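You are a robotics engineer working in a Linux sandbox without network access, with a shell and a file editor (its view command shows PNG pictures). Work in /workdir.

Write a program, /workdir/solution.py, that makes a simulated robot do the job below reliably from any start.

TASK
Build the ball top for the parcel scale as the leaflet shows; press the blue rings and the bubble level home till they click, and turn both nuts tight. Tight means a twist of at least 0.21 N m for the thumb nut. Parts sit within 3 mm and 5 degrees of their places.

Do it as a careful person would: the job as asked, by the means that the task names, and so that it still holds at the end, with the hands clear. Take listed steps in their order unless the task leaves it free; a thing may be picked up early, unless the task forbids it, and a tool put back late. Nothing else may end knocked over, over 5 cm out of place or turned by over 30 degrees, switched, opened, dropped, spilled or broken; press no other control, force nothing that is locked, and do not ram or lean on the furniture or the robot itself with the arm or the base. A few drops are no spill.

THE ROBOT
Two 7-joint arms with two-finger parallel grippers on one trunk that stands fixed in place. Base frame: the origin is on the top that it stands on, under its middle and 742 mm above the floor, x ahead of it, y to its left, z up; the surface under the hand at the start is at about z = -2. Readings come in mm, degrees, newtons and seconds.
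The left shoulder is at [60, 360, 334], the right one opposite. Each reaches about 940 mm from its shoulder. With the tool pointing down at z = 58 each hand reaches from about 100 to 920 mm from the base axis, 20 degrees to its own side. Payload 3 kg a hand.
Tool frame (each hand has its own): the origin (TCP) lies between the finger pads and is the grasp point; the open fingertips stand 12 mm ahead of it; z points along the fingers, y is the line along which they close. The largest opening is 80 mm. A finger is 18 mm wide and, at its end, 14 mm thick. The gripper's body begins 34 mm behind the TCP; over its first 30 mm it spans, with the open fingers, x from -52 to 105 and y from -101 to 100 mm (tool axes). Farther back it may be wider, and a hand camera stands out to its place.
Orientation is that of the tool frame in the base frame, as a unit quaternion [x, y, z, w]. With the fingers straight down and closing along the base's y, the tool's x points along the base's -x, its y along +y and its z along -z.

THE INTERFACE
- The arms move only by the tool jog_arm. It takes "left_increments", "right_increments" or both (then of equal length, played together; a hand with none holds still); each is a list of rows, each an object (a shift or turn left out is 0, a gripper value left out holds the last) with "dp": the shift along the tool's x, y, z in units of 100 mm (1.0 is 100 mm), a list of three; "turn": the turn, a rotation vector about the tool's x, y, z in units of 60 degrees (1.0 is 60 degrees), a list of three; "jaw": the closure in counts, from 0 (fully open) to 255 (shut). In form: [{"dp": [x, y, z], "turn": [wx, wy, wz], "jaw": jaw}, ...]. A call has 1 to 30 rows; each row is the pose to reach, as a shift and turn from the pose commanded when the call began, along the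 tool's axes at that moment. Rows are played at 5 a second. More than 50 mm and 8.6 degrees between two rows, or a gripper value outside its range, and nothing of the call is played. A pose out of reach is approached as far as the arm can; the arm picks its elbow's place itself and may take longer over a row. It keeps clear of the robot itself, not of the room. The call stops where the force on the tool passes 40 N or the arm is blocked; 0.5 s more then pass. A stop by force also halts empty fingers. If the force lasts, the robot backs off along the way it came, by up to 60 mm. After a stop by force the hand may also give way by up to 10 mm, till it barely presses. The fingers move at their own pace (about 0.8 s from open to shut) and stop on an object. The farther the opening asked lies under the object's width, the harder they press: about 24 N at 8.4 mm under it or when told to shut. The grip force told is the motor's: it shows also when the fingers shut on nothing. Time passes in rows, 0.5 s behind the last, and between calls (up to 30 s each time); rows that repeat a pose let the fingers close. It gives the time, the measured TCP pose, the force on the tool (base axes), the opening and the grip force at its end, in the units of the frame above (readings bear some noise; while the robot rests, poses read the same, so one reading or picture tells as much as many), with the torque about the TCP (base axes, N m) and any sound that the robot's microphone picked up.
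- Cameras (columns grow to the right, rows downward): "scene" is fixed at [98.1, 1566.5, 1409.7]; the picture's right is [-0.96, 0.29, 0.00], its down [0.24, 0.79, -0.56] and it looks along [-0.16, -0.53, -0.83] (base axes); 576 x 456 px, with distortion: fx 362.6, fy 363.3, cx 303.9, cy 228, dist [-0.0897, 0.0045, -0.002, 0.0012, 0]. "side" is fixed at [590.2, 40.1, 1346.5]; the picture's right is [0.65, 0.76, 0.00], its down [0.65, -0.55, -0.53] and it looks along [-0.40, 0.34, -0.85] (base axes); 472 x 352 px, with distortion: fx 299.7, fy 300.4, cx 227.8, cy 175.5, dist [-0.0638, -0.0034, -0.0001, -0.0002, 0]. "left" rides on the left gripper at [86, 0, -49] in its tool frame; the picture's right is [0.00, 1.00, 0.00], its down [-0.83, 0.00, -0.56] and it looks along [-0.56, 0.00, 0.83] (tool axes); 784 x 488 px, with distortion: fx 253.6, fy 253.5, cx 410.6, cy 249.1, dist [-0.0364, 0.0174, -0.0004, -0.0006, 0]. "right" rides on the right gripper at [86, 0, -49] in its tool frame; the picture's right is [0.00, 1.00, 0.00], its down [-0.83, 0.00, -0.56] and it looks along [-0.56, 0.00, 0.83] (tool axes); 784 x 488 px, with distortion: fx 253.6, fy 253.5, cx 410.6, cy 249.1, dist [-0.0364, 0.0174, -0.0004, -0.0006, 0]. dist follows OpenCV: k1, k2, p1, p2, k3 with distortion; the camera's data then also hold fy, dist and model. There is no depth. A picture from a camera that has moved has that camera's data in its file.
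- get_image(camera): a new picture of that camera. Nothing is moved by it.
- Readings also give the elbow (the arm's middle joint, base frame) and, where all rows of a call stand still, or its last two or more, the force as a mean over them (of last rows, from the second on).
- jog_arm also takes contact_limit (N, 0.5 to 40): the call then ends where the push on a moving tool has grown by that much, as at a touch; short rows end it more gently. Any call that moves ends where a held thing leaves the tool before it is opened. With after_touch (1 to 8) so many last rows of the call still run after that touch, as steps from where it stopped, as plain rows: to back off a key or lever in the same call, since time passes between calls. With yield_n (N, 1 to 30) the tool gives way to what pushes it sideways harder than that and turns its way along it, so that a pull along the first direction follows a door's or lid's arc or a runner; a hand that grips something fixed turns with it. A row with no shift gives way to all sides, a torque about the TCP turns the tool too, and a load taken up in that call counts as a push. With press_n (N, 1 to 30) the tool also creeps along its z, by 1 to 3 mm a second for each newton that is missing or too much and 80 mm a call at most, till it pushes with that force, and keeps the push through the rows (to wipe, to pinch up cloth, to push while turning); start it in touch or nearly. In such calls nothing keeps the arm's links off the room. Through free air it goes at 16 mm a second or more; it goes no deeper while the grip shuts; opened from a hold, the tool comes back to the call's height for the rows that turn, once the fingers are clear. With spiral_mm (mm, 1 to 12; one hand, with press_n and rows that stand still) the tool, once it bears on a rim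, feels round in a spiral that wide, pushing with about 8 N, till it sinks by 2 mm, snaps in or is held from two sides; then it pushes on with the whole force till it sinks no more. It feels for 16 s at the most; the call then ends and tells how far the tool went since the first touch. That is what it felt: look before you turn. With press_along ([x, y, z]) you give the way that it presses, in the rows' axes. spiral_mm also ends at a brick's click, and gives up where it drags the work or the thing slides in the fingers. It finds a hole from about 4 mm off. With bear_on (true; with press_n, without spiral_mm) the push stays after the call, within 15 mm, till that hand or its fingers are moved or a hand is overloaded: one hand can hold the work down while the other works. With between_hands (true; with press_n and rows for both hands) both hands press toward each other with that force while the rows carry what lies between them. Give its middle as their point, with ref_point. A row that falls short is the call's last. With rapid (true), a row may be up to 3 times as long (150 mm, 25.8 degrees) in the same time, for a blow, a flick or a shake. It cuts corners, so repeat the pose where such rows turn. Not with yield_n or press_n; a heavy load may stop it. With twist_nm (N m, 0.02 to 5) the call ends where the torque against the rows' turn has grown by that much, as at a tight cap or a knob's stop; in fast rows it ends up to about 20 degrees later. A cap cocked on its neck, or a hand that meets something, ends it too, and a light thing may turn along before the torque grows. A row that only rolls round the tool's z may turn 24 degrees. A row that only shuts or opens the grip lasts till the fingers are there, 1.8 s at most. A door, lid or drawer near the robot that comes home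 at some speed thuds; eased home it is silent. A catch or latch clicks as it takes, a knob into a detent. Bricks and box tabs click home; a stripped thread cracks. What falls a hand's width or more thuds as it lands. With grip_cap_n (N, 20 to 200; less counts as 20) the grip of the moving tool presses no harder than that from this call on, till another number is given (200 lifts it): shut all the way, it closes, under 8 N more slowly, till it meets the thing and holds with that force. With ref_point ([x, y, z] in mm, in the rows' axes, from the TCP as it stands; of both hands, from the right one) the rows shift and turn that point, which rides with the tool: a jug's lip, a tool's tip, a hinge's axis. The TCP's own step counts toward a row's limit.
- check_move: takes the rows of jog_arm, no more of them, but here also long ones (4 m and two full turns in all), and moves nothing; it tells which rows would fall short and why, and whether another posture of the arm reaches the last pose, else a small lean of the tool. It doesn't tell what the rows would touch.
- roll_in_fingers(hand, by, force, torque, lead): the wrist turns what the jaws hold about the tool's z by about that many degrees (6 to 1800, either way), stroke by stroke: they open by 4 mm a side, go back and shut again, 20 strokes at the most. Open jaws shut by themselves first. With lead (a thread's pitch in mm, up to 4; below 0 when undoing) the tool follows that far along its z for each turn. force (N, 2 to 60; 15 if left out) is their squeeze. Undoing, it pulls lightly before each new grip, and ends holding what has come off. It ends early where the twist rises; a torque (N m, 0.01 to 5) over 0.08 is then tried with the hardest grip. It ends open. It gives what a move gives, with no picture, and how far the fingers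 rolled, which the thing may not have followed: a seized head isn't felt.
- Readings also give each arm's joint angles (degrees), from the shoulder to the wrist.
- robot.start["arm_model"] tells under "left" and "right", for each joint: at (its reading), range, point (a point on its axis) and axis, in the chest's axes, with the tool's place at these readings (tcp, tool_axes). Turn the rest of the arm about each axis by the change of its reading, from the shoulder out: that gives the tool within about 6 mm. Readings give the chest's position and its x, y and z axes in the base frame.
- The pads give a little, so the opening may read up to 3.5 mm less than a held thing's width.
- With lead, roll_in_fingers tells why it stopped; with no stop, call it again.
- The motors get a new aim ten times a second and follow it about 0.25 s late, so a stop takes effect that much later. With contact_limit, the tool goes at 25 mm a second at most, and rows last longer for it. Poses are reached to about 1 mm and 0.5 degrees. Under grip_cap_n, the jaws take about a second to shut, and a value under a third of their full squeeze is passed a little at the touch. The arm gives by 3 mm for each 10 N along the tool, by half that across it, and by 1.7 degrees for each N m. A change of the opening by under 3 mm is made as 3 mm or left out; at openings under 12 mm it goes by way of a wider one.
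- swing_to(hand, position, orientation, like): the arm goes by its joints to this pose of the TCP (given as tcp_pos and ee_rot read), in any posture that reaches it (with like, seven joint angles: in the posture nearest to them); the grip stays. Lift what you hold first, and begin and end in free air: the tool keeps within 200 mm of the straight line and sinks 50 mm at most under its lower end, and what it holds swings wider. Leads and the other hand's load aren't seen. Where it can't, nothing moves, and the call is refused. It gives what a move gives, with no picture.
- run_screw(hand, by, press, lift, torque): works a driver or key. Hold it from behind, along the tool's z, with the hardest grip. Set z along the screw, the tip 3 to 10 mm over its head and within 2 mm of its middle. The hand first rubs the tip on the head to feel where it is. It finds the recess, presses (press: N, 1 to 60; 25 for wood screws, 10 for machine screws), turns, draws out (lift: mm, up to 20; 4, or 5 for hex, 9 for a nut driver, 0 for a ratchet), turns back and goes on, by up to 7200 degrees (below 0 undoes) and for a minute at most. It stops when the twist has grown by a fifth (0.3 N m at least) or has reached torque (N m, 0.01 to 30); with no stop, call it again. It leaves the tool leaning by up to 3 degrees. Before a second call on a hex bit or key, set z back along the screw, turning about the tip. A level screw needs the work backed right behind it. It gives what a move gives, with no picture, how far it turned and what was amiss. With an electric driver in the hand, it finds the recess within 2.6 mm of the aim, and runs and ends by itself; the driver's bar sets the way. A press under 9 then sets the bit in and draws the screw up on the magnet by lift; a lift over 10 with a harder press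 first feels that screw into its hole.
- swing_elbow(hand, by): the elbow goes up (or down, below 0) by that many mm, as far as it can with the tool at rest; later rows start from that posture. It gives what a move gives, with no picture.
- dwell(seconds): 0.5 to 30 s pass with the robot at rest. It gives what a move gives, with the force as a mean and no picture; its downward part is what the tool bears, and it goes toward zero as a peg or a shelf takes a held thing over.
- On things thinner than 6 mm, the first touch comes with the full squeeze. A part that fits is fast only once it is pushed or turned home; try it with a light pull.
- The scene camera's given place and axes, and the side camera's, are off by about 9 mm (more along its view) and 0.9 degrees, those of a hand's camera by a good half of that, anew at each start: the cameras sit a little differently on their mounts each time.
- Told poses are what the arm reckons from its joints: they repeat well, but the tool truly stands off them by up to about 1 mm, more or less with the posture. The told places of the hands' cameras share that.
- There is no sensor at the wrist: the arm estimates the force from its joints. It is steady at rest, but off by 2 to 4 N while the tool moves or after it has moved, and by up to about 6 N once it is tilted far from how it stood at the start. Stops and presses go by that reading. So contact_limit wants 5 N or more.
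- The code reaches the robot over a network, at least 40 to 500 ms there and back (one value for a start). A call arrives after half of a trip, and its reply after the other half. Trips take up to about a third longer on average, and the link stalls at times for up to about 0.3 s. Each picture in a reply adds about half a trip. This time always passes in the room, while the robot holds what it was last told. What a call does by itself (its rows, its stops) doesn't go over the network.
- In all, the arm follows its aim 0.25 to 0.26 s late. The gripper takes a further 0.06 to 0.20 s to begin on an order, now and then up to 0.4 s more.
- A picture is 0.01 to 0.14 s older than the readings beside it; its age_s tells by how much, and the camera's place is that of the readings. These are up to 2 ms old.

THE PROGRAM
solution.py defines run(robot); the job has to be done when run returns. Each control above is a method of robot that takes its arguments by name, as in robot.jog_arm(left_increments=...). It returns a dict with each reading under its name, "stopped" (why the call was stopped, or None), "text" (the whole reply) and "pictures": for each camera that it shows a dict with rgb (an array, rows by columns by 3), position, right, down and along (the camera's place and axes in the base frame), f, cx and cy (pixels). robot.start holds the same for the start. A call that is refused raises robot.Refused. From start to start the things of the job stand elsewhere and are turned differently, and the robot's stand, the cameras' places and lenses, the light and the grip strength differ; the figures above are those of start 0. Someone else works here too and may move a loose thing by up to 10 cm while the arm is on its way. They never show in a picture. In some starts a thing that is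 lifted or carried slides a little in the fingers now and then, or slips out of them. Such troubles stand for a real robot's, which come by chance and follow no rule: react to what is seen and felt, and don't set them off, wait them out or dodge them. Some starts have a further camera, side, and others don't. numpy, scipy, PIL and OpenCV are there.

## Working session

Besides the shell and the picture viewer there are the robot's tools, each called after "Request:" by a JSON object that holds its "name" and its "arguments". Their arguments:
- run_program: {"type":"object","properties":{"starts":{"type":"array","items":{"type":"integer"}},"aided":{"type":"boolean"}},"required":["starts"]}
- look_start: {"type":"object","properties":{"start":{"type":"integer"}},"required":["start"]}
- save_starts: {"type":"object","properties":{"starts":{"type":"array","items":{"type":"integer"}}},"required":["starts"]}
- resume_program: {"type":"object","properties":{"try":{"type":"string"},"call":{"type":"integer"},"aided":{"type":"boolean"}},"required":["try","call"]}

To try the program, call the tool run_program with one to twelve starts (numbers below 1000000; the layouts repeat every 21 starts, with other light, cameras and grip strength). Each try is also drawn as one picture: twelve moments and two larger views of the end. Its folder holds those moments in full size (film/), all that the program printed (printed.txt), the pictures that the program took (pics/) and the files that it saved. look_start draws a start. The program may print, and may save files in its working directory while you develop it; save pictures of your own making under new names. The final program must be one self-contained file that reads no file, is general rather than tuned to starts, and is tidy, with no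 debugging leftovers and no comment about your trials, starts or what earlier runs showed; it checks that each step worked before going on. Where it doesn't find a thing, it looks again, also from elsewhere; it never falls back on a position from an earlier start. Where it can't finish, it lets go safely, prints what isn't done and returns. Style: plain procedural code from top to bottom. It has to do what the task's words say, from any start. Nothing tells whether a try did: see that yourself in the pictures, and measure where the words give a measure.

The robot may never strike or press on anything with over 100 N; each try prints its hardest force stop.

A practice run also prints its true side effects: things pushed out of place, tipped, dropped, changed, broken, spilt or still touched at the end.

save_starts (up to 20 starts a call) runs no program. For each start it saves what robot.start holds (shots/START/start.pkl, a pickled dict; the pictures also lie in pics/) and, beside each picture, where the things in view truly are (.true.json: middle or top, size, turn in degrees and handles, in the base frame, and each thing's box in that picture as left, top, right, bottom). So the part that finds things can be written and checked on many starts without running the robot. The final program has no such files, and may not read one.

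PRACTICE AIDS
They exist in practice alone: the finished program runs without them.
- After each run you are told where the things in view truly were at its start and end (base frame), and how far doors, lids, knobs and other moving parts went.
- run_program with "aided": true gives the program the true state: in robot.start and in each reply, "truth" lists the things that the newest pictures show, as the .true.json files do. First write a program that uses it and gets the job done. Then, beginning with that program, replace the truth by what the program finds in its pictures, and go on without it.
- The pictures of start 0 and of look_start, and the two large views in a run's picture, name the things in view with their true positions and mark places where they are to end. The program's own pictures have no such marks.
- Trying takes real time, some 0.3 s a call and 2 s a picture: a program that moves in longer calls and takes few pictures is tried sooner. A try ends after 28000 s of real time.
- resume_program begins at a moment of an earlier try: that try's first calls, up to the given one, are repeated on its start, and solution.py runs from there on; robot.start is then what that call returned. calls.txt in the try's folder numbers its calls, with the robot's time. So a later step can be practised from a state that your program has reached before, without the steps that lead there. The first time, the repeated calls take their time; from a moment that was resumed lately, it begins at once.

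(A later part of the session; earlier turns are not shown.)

```bash
cd /workdir && wc -l src/*.py && cat src/00_head.py src/10_geometry.py
```

```text
   83 src/00_head.py
   75 src/10_geometry.py
  171 src/20_planning.py
  102 src/30_motion.py
  217 src/40_camera.py
   48 src/50_platter.py
  152 src/55_room.py
  146 src/60_parts.py
  167 src/70_pick.py
  123 src/80_place.py
   40 src/90_run.py
 1324 total
"""Builds the ball top: cups, balls, rings, bubble level, stop bar and thumb nuts, in the leaflet's order.

Lengths are in mm, angles in degrees, places in the base frame unless a name says otherwise.
"""
from types import SimpleNamespace

import cv2
import numpy as np
from scipy.optimize import least_squares
from scipy.spatial.transform import Rotation

UP = np.array([0.0, 0.0, 1.0])
TOOL_DOWN = np.diag([-1.0, 1.0, -1.0])

# The right arm as (link offset, joint offset, twist) per joint; the left arm is its mirror image.
LINKS = [(0, 334, 0), (0, 0, -90), (0, 316, 90), (82.5, 0, 90), (-82.5, 384, -90), (0, 0, 90), (88, 207, 90)]
JOINT_SIGN = np.array([1, 1, 1, -1, 1, -1, 1])
JOINT_ZERO = np.array([0, 0, 0, 0, 0, 180, 180])
JOINT_RANGE = np.array([[-164, -99, -164, 6, -164, -33, -209], [164, 99, 164, 174, 164, 179, 119]], float)
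EASY_POSTURE = np.array([0, -10, 0, 130, 0, 50, -20], float)
SIDE = {"left": 1, "right": -1}
OTHER = {"left": "right", "right": "left"}
# Spheres that wrap an arm: (link, x, y, z in that link's frame, radius). Link 6 is the tool frame.
SPHERES = np.array([
    (0, 0, -75, 0, 62), (0, 0, -30, -20, 62), (0, 0, -35, -70, 60), (0, 0, -5, -120, 60), (0, 0, 0, -170, 60),
    (1, 0, 0, 75, 62), (1, 0, -20, 30, 62), (1, 0, -70, 35, 60), (1, 0, -120, 5, 60), (1, 0, -170, 0, 60),
    (2, 0, 0, -100, 60), (2, 30, 25, -50, 58), (2, 82, 60, 0, 57),
    (3, 0, 0, 0, 57), (3, 0, 0, 60, 57), (3, -50, 45, 25, 58), (3, -82, 95, 0, 60),
    (4, 0, 0, -220, 60), (4, 0, 50, -175, 50), (4, 0, 80, -125, 36), (4, 0, 90, -70, 38), (4, 0, 70, 0, 60),
    (5, 0, 0, 0, 54), (5, 85, -10, 0, 52), (5, 85, 35, 0, 54),
    (6, 0, 0, -135, 52), (6, 0, 55, -125, 36), (6, 0, -55, -125, 36), (6, 0, 72, -66, 40), (6, 0, -72, -66, 40),
    (6, 0, 25, -66, 42), (6, 0, -25, -66, 42), (6, 50, 0, -85, 28), (6, 90, 0, -62, 34), (6, 0, 0, -15, 32)], float)
FIRST_WRIST_SPHERE, FIRST_HAND_SPHERE = 20, 25
# Spheres that wrap the arms' bases and the mast between them.
FIXED_SPHERES = np.array(
    [(x, y, z, r) for y in (360, -360) for x, z, r in ((60, 35, 74), (60, 95, 68), (-20, 40, 85))]
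    + [(0, 0, 20, 64), (55, 0, 90, 32), (0, 0, 90, 38), (-80, 0, 90, 45), (-130, 0, 890, 90)]
    + [(-15 - 0.24 * rise, 0, 100 + rise, 36) for rise in range(50, 800, 50)], float)
CAMERA_IN_TOOL, CAMERA_SLANT = np.array([86.0, 0.0, -49.0]), 34.0
MOUNT_SPREAD = [4, 4, 7, 0.5, 0.5, 0.5]
FINGERTIP, FINGER_POINTS = 12.0, 42
LIFT, HOVER = 80.0, 50.0

# Height maps of the bench.
CELL, MAP_CORNER, MAP_SHAPE = 3.0, np.array([-450.0, -900.0]), (600, 780)
MARGINS = (0, 3, 7, 14, 28)
# What it costs a plan when the fingers or the palm keep only so many of the margins.
FINGER_CRAMP, PALM_CRAMP = np.array([np.inf, 4, 1.2, 0.4, 0.1, 0]), np.array([np.inf, 9, 4, 1.5, 0.4, 0])
TALLEST_THING, WALL_HEIGHT = 360.0, 3000.0
# Where the survey looks, as seen from the platter: ahead, to the left, and the camera's yaw and slant.
HIGH_SPOTS = [(240 + 45 * (-1) ** k, 480 - 120 * k, 8 * k - 32, 26) for k in range(9)]
LOW_SPOTS = ([(-130 - 45 * (-1) ** k, 105 * k - 315, 36 - 12 * k, 4) for k in range(7)] + [(-40, 370, -20, 12)]
             + [(120 - 45 * (-1) ** k, 360 - 103 * k, 0, 16) for k in range(8)])
GAP_SPOTS = [(190, 330, -50, 12), (270, 270, -75, 12)]
HIGH_SURVEY, LOW_SURVEY = 560.0, 330.0

# The platter, in its own frame; heights count from the bench.
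PLATTER_HALF, PLATTER_TOP, STUD_TOP = np.array([120.0, 85.0]), 30.0, 67.0
CUP_HOLES = [(-80, 20), (80, 20), (0, -8), (-80, -52), (80, -52)]
LEVEL_HOLE, BAR_SPOT = (0, -63), (0, 70)
STUDS = [(-90, 70), (90, 70)]
CUP_HOLE_RADIUS, LEVEL_HOLE_RADIUS = 15.35, 10.5

# The parts. A part is gripped at the height grip over its base, and then the opening reads width. Its base first meets
# the platter or what is on it at the height entry, and ends at the height seat. Rims are circles (radius, height).
KINDS = {
    "cup": SimpleNamespace(spots=CUP_HOLES, radius=19.0, height=32.0, width=36.7, grip=26.5, entry=30.0, seat=10.0,
                           lean=24, rims=[(13.0, 32), (16.5, 32)]),
    "ball": SimpleNamespace(spots=CUP_HOLES, radius=12.5, height=25.0, width=23.5, grip=17.0, entry=42.0, seat=25.5,
                            lean=24, rims=[]),
    "ring": SimpleNamespace(spots=CUP_HOLES, radius=20.0, height=11.5, width=38.6, grip=14.5, entry=44.0, seat=33.0,
                            lean=12, rims=[(11.3, 11.5), (19.0, 11.5)]),
    "level": SimpleNamespace(spots=[LEVEL_HOLE], radius=10.0, height=20.0, width=18.8, grip=24.0, entry=30.0, seat=20.0,
                             lean=12, rims=[(10.0, 20), (7.5, 20)]),
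    "bar": SimpleNamespace(spots=[BAR_SPOT], radius=10.0, height=26.0, width=19.6, grip=22.0, entry=67.0, seat=30.0,
                           lean=24, rims=[]),
    "nut": SimpleNamespace(spots=STUDS, radius=14.5, height=16.0, width=28.0, grip=18.0, entry=67.0, seat=56.0,
                           lean=0, rims=[(14.3, 16), (3.0, 16)])}
BAR_HALF, BAR_HOLE = 110.0, 90.0


class Unfinished(Exception):
    """A step can't be done; the text says which."""


# ---------------------------------------------------------------- geometry and kinematics

def unit(v):
    v = np.asarray(v, float)
    return v / (np.linalg.norm(v, axis=-1, keepdims=True) + 1e-12)


def turn(vector):
    """The rotation matrix of a rotation vector."""
    return Rotation.from_rotvec(vector, degrees=True).as_matrix()


def turn_vector(matrix):
    return Rotation.from_matrix(matrix).as_rotvec(degrees=True)


def tool_axes(yaw, pitch=0.0):
    """Fingers down, the camera facing along yaw; a positive pitch makes the camera look more steeply."""
    return turn([0, 0, yaw]) @ turn([0, pitch, 0]) @ TOOL_DOWN


def heading(v):
    return np.degrees(np.arctan2(v[1], v[0]))


def shoulder(hand):
    return np.array([60.0, 360.0 * SIDE[hand], 0.0])


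def link_frames(hand, joints):
    """Origins (n, 7, 3) and axes (n, 7, 3, 3) of the links; the last link is the tool."""
    angles = np.radians(np.atleast_2d(joints) * JOINT_SIGN + JOINT_ZERO) * -SIDE[hand]
    cos, sin = np.cos(angles)[..., None], np.sin(angles)[..., None]
    x, y, z = np.eye(3)[:, None] * np.ones((len(angles), 1))
    origin, origins, axes = shoulder(hand), [], []
    for i, (offset, length, twist) in enumerate(LINKS):
        if twist:
            way = np.sign(twist) * -SIDE[hand]
            y, z = way * z, -way * y
        origin = origin + offset * x + length * z
        x, y = cos[:, i] * x + sin[:, i] * y, cos[:, i] * y - sin[:, i] * x
        origins.append(origin)
        axes.append(np.stack([x, y, z], -1))
    return np.stack(origins, 1), np.stack(axes, 1)


def solve_joints(hand, joints, places, axes, steps, ease=0.0):
    """Damped inverse kinematics for many poses at once; ease draws the joints away from their ends."""
    joints = np.array(np.atleast_2d(joints), float)
    low, high = JOINT_RANGE[0] + 1.5, JOINT_RANGE[1] - 1.5
    for step in range(steps + 1):
        origins, frames = link_frames(hand, joints)
        twist = np.radians(turn_vector(axes @ frames[:, 6].transpose(0, 2, 1)))
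        error = np.hstack([(places - origins[:, 6]) / 300, twist])
        if step == steps:
            break
        spin = frames[..., 2] * (JOINT_SIGN * -SIDE[hand])[:, None]
        effect = np.concatenate([np.cross(spin, origins[:, 6:] - origins) / 300, spin], 2)
        drift = np.zeros_like(joints)
        if step < steps - 6:
            push = np.clip(low + 20 - joints, 0, None) - np.clip(joints - high + 20, 0, None)
            drift = ease * np.radians(push + (EASY_POSTURE - joints) * [0, 0.1, 0.3, 0, 0.1, 0, 0])
        wanted = error - np.einsum("njk,nj->nk", effect, drift)
        normal = effect.transpose(0, 2, 1) @ effect + 3e-4 * np.eye(6)
        change = np.degrees(drift + (effect @ np.linalg.solve(normal, wanted[..., None]))[..., 0])
        change /= np.maximum(np.abs(change).max(1, keepdims=True) / 20, 1)
        joints = np.clip(joints + change, low, high)
    return joints, np.linalg.norm(error, axis=1) < 0.001


def arm_spheres(hand, origins, frames):
    link, local = SPHERES[:, 0].astype(int), SPHERES[:, 1:4] * [1, -SIDE[hand], 1]
    return origins[:, link] + (frames[:, link] @ local[..., None])[..., 0]
```

```bash
cd /workdir && cat src/20_planning.py src/30_motion.py
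```

```text
# ---------------------------------------------------------------- clearance and planning

def cells(points):
    index = np.rint((np.asarray(points)[..., :2] - MAP_CORNER) / CELL).astype(int)
    return np.clip(index[..., 0], 0, MAP_SHAPE[0] - 1), np.clip(index[..., 1], 0, MAP_SHAPE[1] - 1)


def map_points():
    return MAP_CORNER + CELL * np.stack(np.indices(MAP_SHAPE), -1)


def grow(heights, radius):
    reach = np.arange(-int(radius / CELL + 0.5), int(radius / CELL + 0.5) + 1) * CELL
    return cv2.dilate(heights, (np.hypot(*np.meshgrid(reach, reach)) <= radius + CELL / 2).astype(np.uint8))


def set_obstacles(w, heights):
    """Keeps a height map, grown by each of the margins for the hand and by a link's radius for the arm."""
    heights = heights.astype(np.float32)
    w.hand_maps = [grow(heights, margin) for margin in MARGINS]
    w.arm_map = np.maximum(grow(heights, 40) + 62, grow(heights, 66) + 35)


def hand_outline(opening):
    """Points on the underside and the flanks of the hand, in the tool frame."""
    finger = [(0, 12), (7, 12), (14, 12), (14, 0), (15, -10), (21, -22), (28, -34)]
    camera = [(42, -72), (56, -64), (70, -52), (79, -46), (88, -41), (97, -55), (107, -70)]
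    points = [(x, s * (opening / 2 + y), z) for s in (1, -1) for x in (-9, 0, 9) for y, z in finger]
    points += [(x, y, -34) for x in (-16, -5, 5, 16) for y in np.linspace(-90, 90, 17)]
    points += [(x, y, -52) for x in (-21, 21) for y in np.linspace(-90, 90, 13)]
    points += [(x, y, -52) for x in (-20, -7, 7, 20) for y in (-102, 102)]
    points += [(x, y, -90) for x in (-31, 31) for y in (-100, 0, 100)]
    points += [(x, y, z) for y in (-19, -6, 6, 19) for x, z in camera]
    points += [(x, y, -35) for x in (-29, -41, -53) for y in (-11, 0, 11)]
    return np.array(points, float)


def hand_room(w, places, axes, outline, below=0.7):
    """For each tool pose, how many of the margins the outline keeps from all things; 0 is a collision.

    The share below of each margin is also kept downward.
    """
    points = places[:, None] + outline @ axes.transpose(0, 2, 1)
    index, height = cells(points), points[..., 2] - w.bench
    return sum((height - below * m > grown[index]).all(1).astype(int) for m, grown in zip(MARGINS, w.hand_maps))


def sphere_gap(centres, radii, others, other_radii):
    square = (centres ** 2).sum(-1)[..., None] + (others ** 2).sum(-1)[..., None, :]
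    distance = np.sqrt(np.maximum(square - 2 * centres @ np.swapaxes(others, -1, -2), 0))
    return (distance - radii[:, None] - other_radii).min((-1, -2))


def arm_gap(w, hand, joints):
    """For each posture, the least gap from the arm to the robot's other parts and to the room."""
    centres, radii = arm_spheres(hand, *link_frames(hand, joints)), SPHERES[:, 4]
    other = arm_spheres(OTHER[hand], *link_frames(OTHER[hand], joints_of(w, OTHER[hand])))[0]
    wrist, palm = FIRST_WRIST_SPHERE, FIRST_HAND_SPHERE
    links = centres[:, 10:palm + 1]
    return np.min([sphere_gap(centres[:, wrist:], radii[wrist:], centres[:, :10], radii[:10]),
                   sphere_gap(centres[:, palm:], radii[palm:], centres[:, 10:19], radii[10:19]),
                   sphere_gap(centres[:, 10:], radii[10:], FIXED_SPHERES[:, :3], FIXED_SPHERES[:, 3]),
                   sphere_gap(centres[:, 10:], radii[10:], other, radii + 10),
                   (links[..., 2] - w.bench - w.arm_map[cells(links)]).min(1)], 0)


def joints_of(w, hand):
    return np.array(w.reading[hand + "_joint angles"], float)


def pose_of(w, hand):
    return np.array(w.reading[hand + "_tcp_pos"], float), Rotation.from_quat(w.reading[hand + "_ee_rot"]).as_matrix()


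def find_postures(w, hand, places, axes, retreat, seeds=14):
    """Clear postures for tool poses, from which the tool can also go straight back by retreat.

    Gives the index of each one's pose, its joints at the pose and after the retreat, and how awkward it is.
    """
    index = np.repeat(np.arange(len(places)), seeds)
    places, axes, retreat = places[index], axes[index], np.broadcast_to(retreat, (len(places), 3))[index]
    start = EASY_POSTURE + w.random.uniform(-1, 1, (len(index), 7)) * [0, 40, 90, 30, 160, 40, 0]
    start[::seeds] = EASY_POSTURE
    start[:, 0] = -SIDE[hand] * heading((places - shoulder(hand)).T) - start[:, 2]
    roll = start[:, 0] + start[:, 2] - start[:, 4] + SIDE[hand] * heading(-axes[:, :, 0].T)
    start[:, 6] = (roll + 225) % 360 - 225
    start[1::seeds] = joints_of(w, hand)
    low, good = solve_joints(hand, start, places, axes, 45, ease=0.3)
    index, low, places, axes, retreat = (a[good] for a in (index, low, places, axes, retreat))
    if not len(index):
        return index, low, low, np.zeros(0)
    high, gap, good = low, arm_gap(w, hand, low), np.ones(len(index), bool)
    for share in (0.25, 0.5, 0.75, 1.0) if retreat.any() else ():
        high, reached = solve_joints(hand, high, places + share * retreat, axes, 4)
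        gap, good = np.minimum(gap, arm_gap(w, hand, high)), good & reached
    spare = np.minimum(np.minimum(low, high) - JOINT_RANGE[0], JOINT_RANGE[1] - np.maximum(low, high))
    bend = np.minimum(low, high)[:, 3]
    good &= (gap > 2) & (spare.min(1) > 2) & (bend > 36) & (np.abs(high - low).max(1) < 50)
    cost = (np.clip(1 - spare / [20, 20, 20, 8, 20, 12, 25], 0, 1).sum(1) + np.clip(1 - gap / 30, 0, 1)
            + np.clip((55 - bend) / 20, 0, 1) + np.abs(high - low).max(1) / 100
            + np.abs(high[:, [2, 4]]).sum(1) / 250 + np.abs(high - joints_of(w, hand)).max(1) / 300)
    return index[good], low[good], high[good], cost[good]


def best_pose(w, hand, places, axes, costs, opening, retreat, unwound=0.0):
    """The cheapest of some tool poses that has room for the hand and a posture for the arm, or None.

    With unwound, postures are preferred from which the wrist can go on turning clockwise.
    """
    outline, best = hand_outline(opening), None
    costs = (costs + FINGER_CRAMP[hand_room(w, places, axes, outline[:FINGER_POINTS], below=0)]
             + PALM_CRAMP[hand_room(w, places, axes, outline[FINGER_POINTS:], below=0.3)])
    order = np.argsort(costs)[:np.isfinite(costs).sum()]
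    order = order[np.linalg.norm(places[order] - 207 * axes[order, :, 2] - shoulder(hand) - 334 * UP, axis=1) < 815]
    for batch in (order[k:k + 36] for k in range(0, min(len(order), 360), 36)):
        if best and best.cost < costs[batch[0]] + 0.5:
            break
        index, _, joints, cost = find_postures(w, hand, places[batch], axes[batch], retreat * UP)
        cost += costs[batch[index]] + unwound * (JOINT_RANGE[1, 6] - SIDE[hand] * joints[:, 6]) / 100
        if len(cost) and not (best and best.cost < cost.min()):
            k = batch[index[cost.argmin()]]
            best = SimpleNamespace(hand=hand, index=k, place=places[k], axes=axes[k], opening=opening,
                                   joints=joints[cost.argmin()], cost=cost.min())
    return best


def way_cost(w, hand, stops, outline):
    """The cost of swinging through these postures one after the other; infinite if something is in the way."""
    sweeps = np.abs(np.diff(stops, axis=0)).max(1)
    legs = [np.linspace(a, b, int(sweep) + 3) for a, b, sweep in zip(stops, stops[1:], sweeps)]
    joints = np.vstack(legs)
    origins, frames = link_frames(hand, joints)
    room = hand_room(w, origins[:, 6], frames[:, 6], outline)
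    from_ends = np.abs(joints[:, None] - joints[[0, -1]]).max(2)
    if (room < np.where(from_ends < 8, np.minimum(room[[0, -1]], 3), 4).min(1)).any():
        return np.inf
    gap = arm_gap(w, hand, joints)
    if gap.min() < min(10, gap[0] - 1, gap[-1] - 1):
        return np.inf
    for track in np.split(origins[:, 6], np.cumsum([len(leg) for leg in legs])[:-1]):
        astray = np.linalg.norm(track - np.linspace(track[0], track[-1], len(track)), axis=1).max()
        if astray > 180 or track[:, 2].min() < track[[0, -1], 2].min() - 40 or track[-1, 2] > 650:
            return np.inf
    return sweeps.sum() / 100 + 0.5 * len(stops) + origins[:, 6, 2].max() / 100 + 2 * np.mean(room < 5)


def find_way(w, hand, goal, outline):
    """Postures to swing through to reach the goal: straight, over raised poses or by a detour."""
    ends = np.array([joints_of(w, hand), goal])
    if np.isfinite(way_cost(w, hand, ends, outline)):
        return ends[1:]
    between = np.array([ends[0], ends.mean(0), ends[1]])
    origins, frames = link_frames(hand, between)
    ways, raised = [], [between]
    for rise in (35, 80, 160, 260):
        lifted = solve_joints(hand, raised[-1], origins[:, 6] + rise * UP, frames[:, 6], 12)[0]
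        raised.append(lifted)
        ways += [lifted[pick] for pick in ([0], [1], [2], [0, 2], [0, 1, 2])]
    for spread in (0, 15, 30, 50, 70):
        for _ in range(60 if spread else 0):
            lifted = raised[w.random.integers(1, len(raised))].copy()
            lifted[1] += w.random.uniform(0, 1) * (EASY_POSTURE - lifted[1]) * [0, 1, 1, 1, 1, 1, 0]
            lifted[1] = np.clip(lifted[1] + w.random.normal(0, spread / 2, 7), JOINT_RANGE[0] + 5, JOINT_RANGE[1] - 5)
            ways.append(lifted[[w.random.random() < 0.5, True, w.random.random() < 0.5]])
        costs = [way_cost(w, hand, np.vstack([ends[:1], way, ends[1:]]), outline) for way in ways]
        if np.isfinite(min(costs)):
            return np.vstack([ways[int(np.argmin(costs))], ends[1:]])
        ways = []
    return None


# ---------------------------------------------------------------- motion

def jaw_counts(opening):
    return int(np.clip(round(255 * (1 - opening / 80)), 0, 255))


def play(w, hand, rows, **options):
    """Plays rows, keeps track of the commanded pose and tells whether they all ran."""
    place, axes = w.aim[hand]
    w.reading = w.robot.jog_arm(**{hand + "_increments": rows}, **options)
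    whole = not w.reading["stopped"] and "out of reach" not in w.reading["text"]
    shift = axes @ np.array(rows[-1].get("dp", (0, 0, 0))) * 100
    if whole and "press_n" not in options:
        w.aim[hand] = place + shift, axes @ turn(np.array(rows[-1].get("turn", (0, 0, 0))) * 60)
    elif "on the row's line" in w.reading["text"] and "twist_nm" not in options:
        w.aim[hand] = place + unit(shift) * (unit(shift) @ (pose_of(w, hand)[0] - place)), axes
    else:
        w.aim[hand] = pose_of(w, hand)
    return whole


def move(w, hand, place, axes=None, speed=150.0, opening=None, **options):
    """Goes straight to a pose, at a speed in mm a second."""
    while True:
        start, start_axes = w.aim[hand]
        shift = start_axes.T @ (place - start)
        twist = np.zeros(3) if axes is None else turn_vector(start_axes.T @ axes)
        count = int(max(np.linalg.norm(shift) * 5 / speed, np.linalg.norm(twist) / 8)) + 1
        rows = [{"dp": (shift * k / count / 100).tolist(), "turn": (twist * k / count / 60).tolist()}
                for k in range(1, min(count, 30) + 1)]
        if opening is not None:
            rows[0]["jaw"] = jaw_counts(opening)
        whole = play(w, hand, rows, **options)
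        if count <= 30 or not whole:
            return whole


def shift_by(w, hand, shift, **options):
    return move(w, hand, w.aim[hand][0] + shift, **options)


def steer(w, hand, place, axes, **options):
    """Like move, but makes up for how far the tool now stands off its commanded pose."""
    (aimed, aimed_axes), (told, told_axes) = w.aim[hand], pose_of(w, hand)
    return move(w, hand, place + aimed - told, aimed_axes @ told_axes.T @ axes, **options)


def set_opening(w, hand, opening):
    play(w, hand, [{"jaw": jaw_counts(opening)}])
    return w.reading[hand + "_opening"]


def swing(w, hand, goal):
    """Swings the arm, with whatever it holds, to a posture; tells whether it got there."""
    for _ in range(3):
        outline = np.vstack([hand_outline(w.reading[hand + "_opening"]), w.load[hand]])
        way = find_way(w, hand, goal, outline)
        if way is None:
            return False
        for joints in way:
            origins, frames = link_frames(hand, joints)
            try:
                w.reading = w.robot.swing_to(hand=hand, position=origins[0, 6].tolist(), like=joints.tolist(),
                                             orientation=Rotation.from_matrix(frames[0, 6]).as_quat().tolist())
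            except w.robot.Refused:
                return False
            if w.reading["stopped"]:
                w.aim[hand] = pose_of(w, hand)
                return False
            w.aim[hand] = origins[0, 6], frames[0, 6]
            if np.abs(joints_of(w, hand) - joints).max() > 12:
                break
        else:
            return True
    return False


def park(w, hand):
    """Draws a hand in, high over its own shoulder, without swinging it round."""
    joints = joints_of(w, hand)
    bearing = np.clip(-SIDE[hand] * heading(pose_of(w, hand)[0] - shoulder(hand)), -90, 60)
    posture = np.array([bearing, -45.0, 0.0, 105.0, 0.0, 120.0, 0.0])
    return np.abs(joints - posture).max() < 12 or swing(w, hand, posture)


def look_at(w, hand, spot, height, yaw, slant=12.0):
    """Takes a picture of a spot on the bench from that height, facing about along yaw; None if out of reach."""
    options = [(yaw + a, s) for a in (0, 20, -20, 45, -45, 80, -80, 125, -125, 180) for s in (slant, 0, 22, 36)]
    axes = np.array([tool_axes(y, CAMERA_SLANT - 8 - s) for y, s in options])
    sight = np.array([turn([0, 0, y]) @ [np.tan(np.radians(s)), 0, -1] for y, s in options])
    places = np.array([spot[0], spot[1], w.bench]) - height * sight - axes @ CAMERA_IN_TOOL
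    usable = np.flatnonzero(hand_room(w, places, axes, np.vstack([hand_outline(80), w.load[hand]])) >= 4)
    if not len(usable):
        return None
    index, joints, _, cost = find_postures(w, hand, places[usable], axes[usable], 0.0, seeds=6)
    cost += (np.abs(np.array(options) - [yaw, slant]) @ [1 / 30, 1 / 12])[usable[index]]
    for k in np.argsort(cost)[:4]:
        if swing(w, hand, joints[k]):
            return take_picture(w, hand)
    return None
```

```bash
cd /workdir && cat src/40_camera.py src/50_platter.py
```

```text
# ---------------------------------------------------------------- cameras

def take_picture(w, hand):
    return make_view(w, hand, w.robot.get_image(camera=hand)["pictures"][hand])


def make_view(w, hand, picture):
    """An undistorted, colour-balanced picture with its camera's data."""
    told_axes = Rotation.from_matrix(np.array([picture["right"], picture["down"], picture["along"]]).T).as_matrix()
    lens = np.array([[picture["f"], 0, picture["cx"]], [0, picture.get("fy", picture["f"]), picture["cy"]], [0, 0, 1]])
    view = SimpleNamespace(hand=hand, tool=pose_of(w, hand), mount=w.mount[hand], told_axes=told_axes, lens=lens,
                           told_place=np.array(picture["position"], float), joints=joints_of(w, hand),
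                           opening=w.reading[hand + "_opening"])
    rgb = np.asarray(picture["rgb"])[..., :3].astype(np.float32)
    source = cv2.initUndistortRectifyMap(lens, np.array(picture.get("dist", np.zeros(5)), float), None, lens,
                                         rgb.shape[1::-1], cv2.CV_32FC2)[0]
    rgb = sample(cv2.GaussianBlur(rgb, (0, 0), 0.7), source, cv2.INTER_CUBIC)
    inside = sample(np.ones(rgb.shape[:2], np.float32), source, cv2.INTER_NEAREST)
    view.inside = cv2.erode(inside, np.ones((7, 7)), borderValue=0)
    mask_robot(view)
    mask_tall_things(w, view)
    seen = rgb[::4, ::4][view.clear[::4, ::4] >= min(view.clear.mean() > 0.05, 1)] + 1
    bright = seen[seen.sum(1) >= np.median(seen.sum(1))]
    cast = np.median(bright / bright.mean(1, keepdims=True), 0)
    view.rgb = np.maximum(rgb * (135 / np.median(bright) / cast).astype(np.float32), 0)
    return view


def coarse_rays(view):
    """The directions in which every fourth pixel looks."""
    rows, columns = np.indices(view.inside.shape)[:, 2::4, 2::4]
    return unit(np.stack([columns, rows, 0 * rows + 1], -1) @ (camera_pose(view)[1] @ np.linalg.inv(view.lens)).T)


def without(mask, hidden):
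    return mask * (cv2.resize(hidden.astype(np.float32), mask.shape[::-1]) == 0)


def mask_robot(view):
    """Marks the pixels that the fingers, the palm and the arm cover."""
    slack, view.uncovered = 1.5 if view.mount.any() else 7.0, view.inside.copy()
    blocks = [[(17 + slack, y, z) for y in (-110, 110) for z in (-33 + slack, -50)]]
    for side in (1, -1):
        for section in ([(1, 14, 12), (1, 15, -11)], [(6, 15, -9), (10, 29, -34)]):
            blocks.append([(x, side * (view.opening / 2 + y), z + slack) for x in (-10, 10)
                           for inner, outer, z in section for y in (inner - slack, outer + slack)])
    for block in blocks:
        corners = project(view, view.tool[0] + np.array(block) @ view.tool[1].T)
        cv2.fillConvexPoly(view.uncovered, cv2.convexHull(np.rint(corners).astype(np.int32)), 0)
    spheres = arm_spheres(view.hand, *link_frames(view.hand, view.joints))[0] - camera_pose(view)[0]
    grazing = np.sqrt(np.maximum((spheres ** 2).sum(1) - (SPHERES[:, 4] + 8) ** 2, 0))
    view.uncovered = without(view.uncovered, (coarse_rays(view) @ spheres.T > grazing)[..., :FIRST_WRIST_SPHERE].any(2))


def mask_tall_things(w, view):
    """Marks the pixels that have a clear sight of the bench."""
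    eye, rays = camera_pose(view)[0], coarse_rays(view)
    run, hidden = rays[..., :2] / np.maximum(-rays[..., 2:], 0.05), rays[..., 2] > -0.1
    for height in np.arange(50, min(eye[2] - w.bench, w.tall.max()), 10):
        hidden |= w.tall[cells(eye[:2] + run * (eye[2] - w.bench - height))] > height
    view.clear = without(view.uncovered, hidden)


def camera_pose(view, mount=None):
    """The camera's true place and axes: the told ones, corrected by a shift and a turn on the mount."""
    mount = view.mount if mount is None else mount
    return view.told_place + view.told_axes @ mount[:3], view.told_axes @ turn(mount[3:])


def project(view, points, mount=None):
    place, axes = camera_pose(view, mount)
    rays = (points - place) @ axes @ view.lens.T
    return rays[..., :2] / np.maximum(rays[..., 2:], 1e-3)


def sample(image, pixels, interpolation=cv2.INTER_LINEAR):
    """The image's values at a two-dimensional array of pixels; 0 outside."""
    return cv2.remap(image, pixels.astype(np.float32), None, interpolation)


def make_chart(middle, reach, step):
    """A square grid over the bench; rows run along x and columns along y."""
    ticks = np.arange(-round(reach / step), round(reach / step) + 1) * step
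    return SimpleNamespace(points=middle[:2] + np.stack(np.meshgrid(ticks, ticks, indexing="ij"), -1), step=step)


def flatten(view, chart, z, image=None):
    """The picture, or an image made from it, laid flat on a chart at height z, and how well it shows each cell."""
    place, axes = camera_pose(view)
    corner = np.append(chart.points[0, 0], z) - place
    matrix = view.lens @ axes.T @ np.array([[0, chart.step, 0], [chart.step, 0, 0], corner]).T
    rgb, clear = (cv2.warpPerspective(layer, matrix, chart.points.shape[:2], flags=cv2.WARP_INVERSE_MAP | 1)
                  for layer in (view.rgb if image is None else image, view.clear))
    ticks = np.arange(len(rgb)) * chart.step
    square = (corner[0] + ticks)[:, None] ** 2 + (corner[1] + ticks) ** 2 + corner[2] ** 2
    return rgb, (cv2.erode(clear, np.ones((3, 3))) > 0.99) * ((300 * corner[2] / square) ** 2).astype(np.float32)


def edge_field(rgb, faintest):
    """Edges as complex numbers: the size is up to 1, the angle is twice that of the edge's normal."""
    slope = cv2.Sobel(rgb, -1, 0, 1, scale=1 / 8) + 1j * cv2.Sobel(rgb, -1, 1, 0, scale=1 / 8)
    field = (slope * slope).sum(-1) / 3
    return field / (np.abs(field) + faintest ** 2)


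def as_planes(numbers):
    return np.stack([numbers.real, numbers.imag], -1).astype(np.float32)


def blend(views, chart, z, faintest=2.5):
    """The mean colour and mean edges of several pictures; only what lies at height z comes out sharp."""
    colour = edges = 0
    total = 1e-6
    for view in views:
        rgb, weight = flatten(view, chart, z)
        colour, total = colour + rgb * weight[..., None], total + weight
        edges = edges + edge_field(rgb, faintest) * weight
    return colour / total[..., None], edges / total, total


def circle_score(edges, chart, radius):
    """For each cell, how much of a circle round it runs along edges, up to 1."""
    offsets = make_chart(np.zeros(2), radius + 2 * chart.step, chart.step).points @ [1, 1j]
    band = np.exp(-((np.abs(offsets) - radius) / (0.8 * chart.step)) ** 2)
    kernel = band / band.sum() * np.exp(2j * np.angle(offsets))
    return cv2.filter2D(edges.real.copy(), -1, kernel.real) + cv2.filter2D(edges.imag.copy(), -1, kernel.imag)


def band_mean(values, chart, inner, outer):
    """For each cell, the mean of the values between two radii round it."""
    distance = np.linalg.norm(make_chart(np.zeros(2), outer + chart.step, chart.step).points, axis=2)
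    band = ((distance >= inner) & (distance <= outer)).astype(np.float32)
    return cv2.filter2D(values.astype(np.float32), -1, band / band.sum())


def peaks(score, chart, apart, count):
    """The best maxima of a score that lie well apart, as places and values."""
    score, points, places, values = score.copy(), chart.points[:len(score), :len(score)], [], []
    for _ in range(count):
        best = np.unravel_index(score.argmax(), score.shape)
        window = tuple(slice(max(k - int(apart / chart.step), 0), k + int(apart / chart.step) + 1) for k in best)
        places.append(points[window][score[window] >= score[best] - 0.03].mean(0))
        values.append(score[best])
        score[window] = -1
    return np.array(places), np.array(values)


def circle(middle, radius, count=40):
    """Points on a level circle, each with its tangent."""
    angle = np.arange(count) * 2 * np.pi / count
    cos, sin = np.cos(angle), np.sin(angle)
    return np.stack([middle + radius * np.c_[cos, sin, 0 * cos], np.c_[-sin, cos, 0 * cos]], 1)


def line(start, end, count):
    """Points on a straight edge, each with its tangent."""
    points = np.linspace(start, end, 2 * count + 1)[1::2]
    return np.stack([points, np.broadcast_to(unit(np.subtract(end, start)), points.shape)], 1)


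def pose_axes(pose):
    """The axes of a thing's pose (x, y, z, yaw, tilt)."""
    return turn([0, 0, pose[3]]) @ turn([0, pose[4], 0])


def placed(contour, pose):
    return contour @ pose_axes(pose).T + [pose[:3], np.zeros(3)]


def find_edges(view, contour, reach):
    """For each point of a contour, the nearest clear edge across it: its pixel, its normal and a weight."""
    pixels = project(view, contour[:, 0])
    along = unit(project(view, contour[:, 0] + 0.1 * contour[:, 1]) - pixels)
    across, steps = along[:, ::-1] * [-1, 1], np.arange(-reach - 1, reach + 1.1, 0.5)
    probes = pixels[:, None] + steps[:, None] * across[:, None]
    profile = sum(sample(view.rgb, probes + k * along[:, None], cv2.INTER_CUBIC) for k in (-1, 0, 1)) / 3
    slope = np.sqrt(((profile[:, 2:] - profile[:, :-2]) ** 2).mean(2))
    before, here, after, steps = slope[:, :-2], slope[:, 1:-1], slope[:, 2:], steps[2:-2]
    best = np.argmax(here * np.exp(-0.5 * (steps / reach) ** 2) * (here >= before) * (here >= after), 1)
    before, here, after = (a[np.arange(len(best)), best] for a in (before, here, after))
    offset = steps[best] + 0.25 * np.clip((before - after) / (before - 2 * here + after - 1e-6), -1, 1)
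    seen = sample(view.clear, probes).min(1) > 0.99
    weight = seen * (here >= np.maximum(before, after)) * np.clip((here - 1.2) / 4, 0, 1)
    return SimpleNamespace(pixels=pixels + offset[:, None] * across, across=across, weight=weight, seen=seen,
                           offset=offset, reach=reach)


def misfit(view, points, edges, mount=None):
    """How far the points lie off their edges, in pixels, with the far ones played down."""
    off, scale = ((project(view, points, mount) - edges.pixels) * edges.across).sum(1), max(edges.reach / 6, 0.4)
    return edges.weight * scale * np.sign(off) * np.sqrt(np.log1p((off / scale) ** 2))


def fit_pose(views, contour_of, pose, spread, reaches, calibrate=False):
    """Fits a thing's pose, known to about spread, to the edges in pictures; with calibrate, their camera's mount too.

    Gives the pose and the share of the thing's contour that then lies on edges.
    """
    start = np.concatenate([pose, np.zeros(6 * calibrate)])
    guess = np.concatenate([pose, views[0].mount])[:len(start)]
    spread = np.concatenate([spread, MOUNT_SPREAD])[:len(start)]

    def errors(x):
        return np.concatenate([misfit(view, placed(contour, x)[:, 0], found, x[5:] if calibrate else None)
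                               for view, contour, found in zip(views, contours, edges)] + [2 * (x - start) / spread])

    for reach in reaches:
        contours = [contour_of(view, guess) for view in views]
        edges = [find_edges(view, placed(contour, guess), reach) for view, contour in zip(views, contours)]
        guess = least_squares(errors, guess, max_nfev=20).x
        if calibrate:
            views[0].mount[:] = guess[5:]
    edges = [find_edges(view, placed(contour, guess), 2) for view, contour in zip(views, contours)]
    met = sum(((found.weight > 0.1) & (np.abs(found.offset) < 1)).sum() for found in edges)
    return guess[:5], met / max(sum(found.seen.sum() for found in edges), 0.2 * len(contours[0]))


# ---------------------------------------------------------------- the platter

def on_platter(w, spot, height=PLATTER_TOP):
    """The place of a spot of the platter, at a height over the bench."""
    return w.platter[:3] + pose_axes(w.platter) @ [spot[0], spot[1], height - PLATTER_TOP]


def platter_footprint(w, points, margin):
    return (np.abs((points - w.platter[:2]) @ pose_axes(w.platter)[:2, :2]) < PLATTER_HALF + margin).all(-1)


def platter_contour(w, view=None, pose=None):
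    """The edges of the platter's top and the rims of its holes or of what is in them, in its own frame.

    An edge is left out where the picture shows the side below it as a mere sliver.
    """
    corners, pieces = np.c_[PLATTER_HALF * [(1, 1), (-1, 1), (-1, -1), (1, -1)], np.zeros(4)], []
    eye = (camera_pose(view)[0] - pose[:3]) @ pose_axes(pose) if view else UP
    for start, end in zip(corners, np.roll(corners, 1, 0)):
        if not 0 < (eye - start) @ unit(start + end) < 0.2 * eye[2]:
            pieces.append(line(start, end, 40))
    for spot in CUP_HOLES + [LEVEL_HOLE]:
        radius, height = LEVEL_HOLE_RADIUS if spot == LEVEL_HOLE else CUP_HOLE_RADIUS, PLATTER_TOP
        for kind in (KINDS[part.kind] for part in w.built if part.spot == spot and part.kind != "ball"):
            radius, height = kind.rims[0][0], kind.rims[0][1] + kind.seat
        pieces.append(circle((*spot, height - PLATTER_TOP), radius, 30 if height == PLATTER_TOP else 10))
    return np.vstack(pieces)


def fit_platter(w, views, pose, spread, calibrate=False):
    return fit_pose(views, lambda view, guess: platter_contour(w, view, guess), pose, spread, (10, 6, 3, 2), calibrate)


def spot_platter(w, view):
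    """Looks all over a picture for the platter's edges and holes; gives its pose or None."""
    chart, height, contour = make_chart(camera_pose(view)[0], 600, 3.0), w.bench + PLATTER_TOP, platter_contour(w)
    edges, found = cv2.GaussianBlur(as_planes(blend([view], chart, height)[1]), (0, 0), 1), []
    for yaw in range(0, 360, 3):
        points, tangents = (placed(contour, (0, 0, 0, yaw, 0)) @ [1, 1j, 0]).T
        pattern = np.zeros((101, 101), complex)
        np.add.at(pattern, tuple(np.rint(as_planes(points) / chart.step + 50).astype(int).T), -tangents ** 2)
        (place,), (score,) = peaks(cv2.matchTemplate(edges, as_planes(pattern), cv2.TM_CCORR), chart, 9, 1)
        found.append((score, *(place + 50 * chart.step), height, yaw, 0))
    fits = [fit_platter(w, [view], np.array(pose), (20, 20, 20, 20, 0.001)) for _, *pose in sorted(found)[-10:]]
    pose, share = max(fits, key=lambda fit: fit[1])
    return pose if share > 0.75 and abs(pose[2] - height) < 30 else None
```

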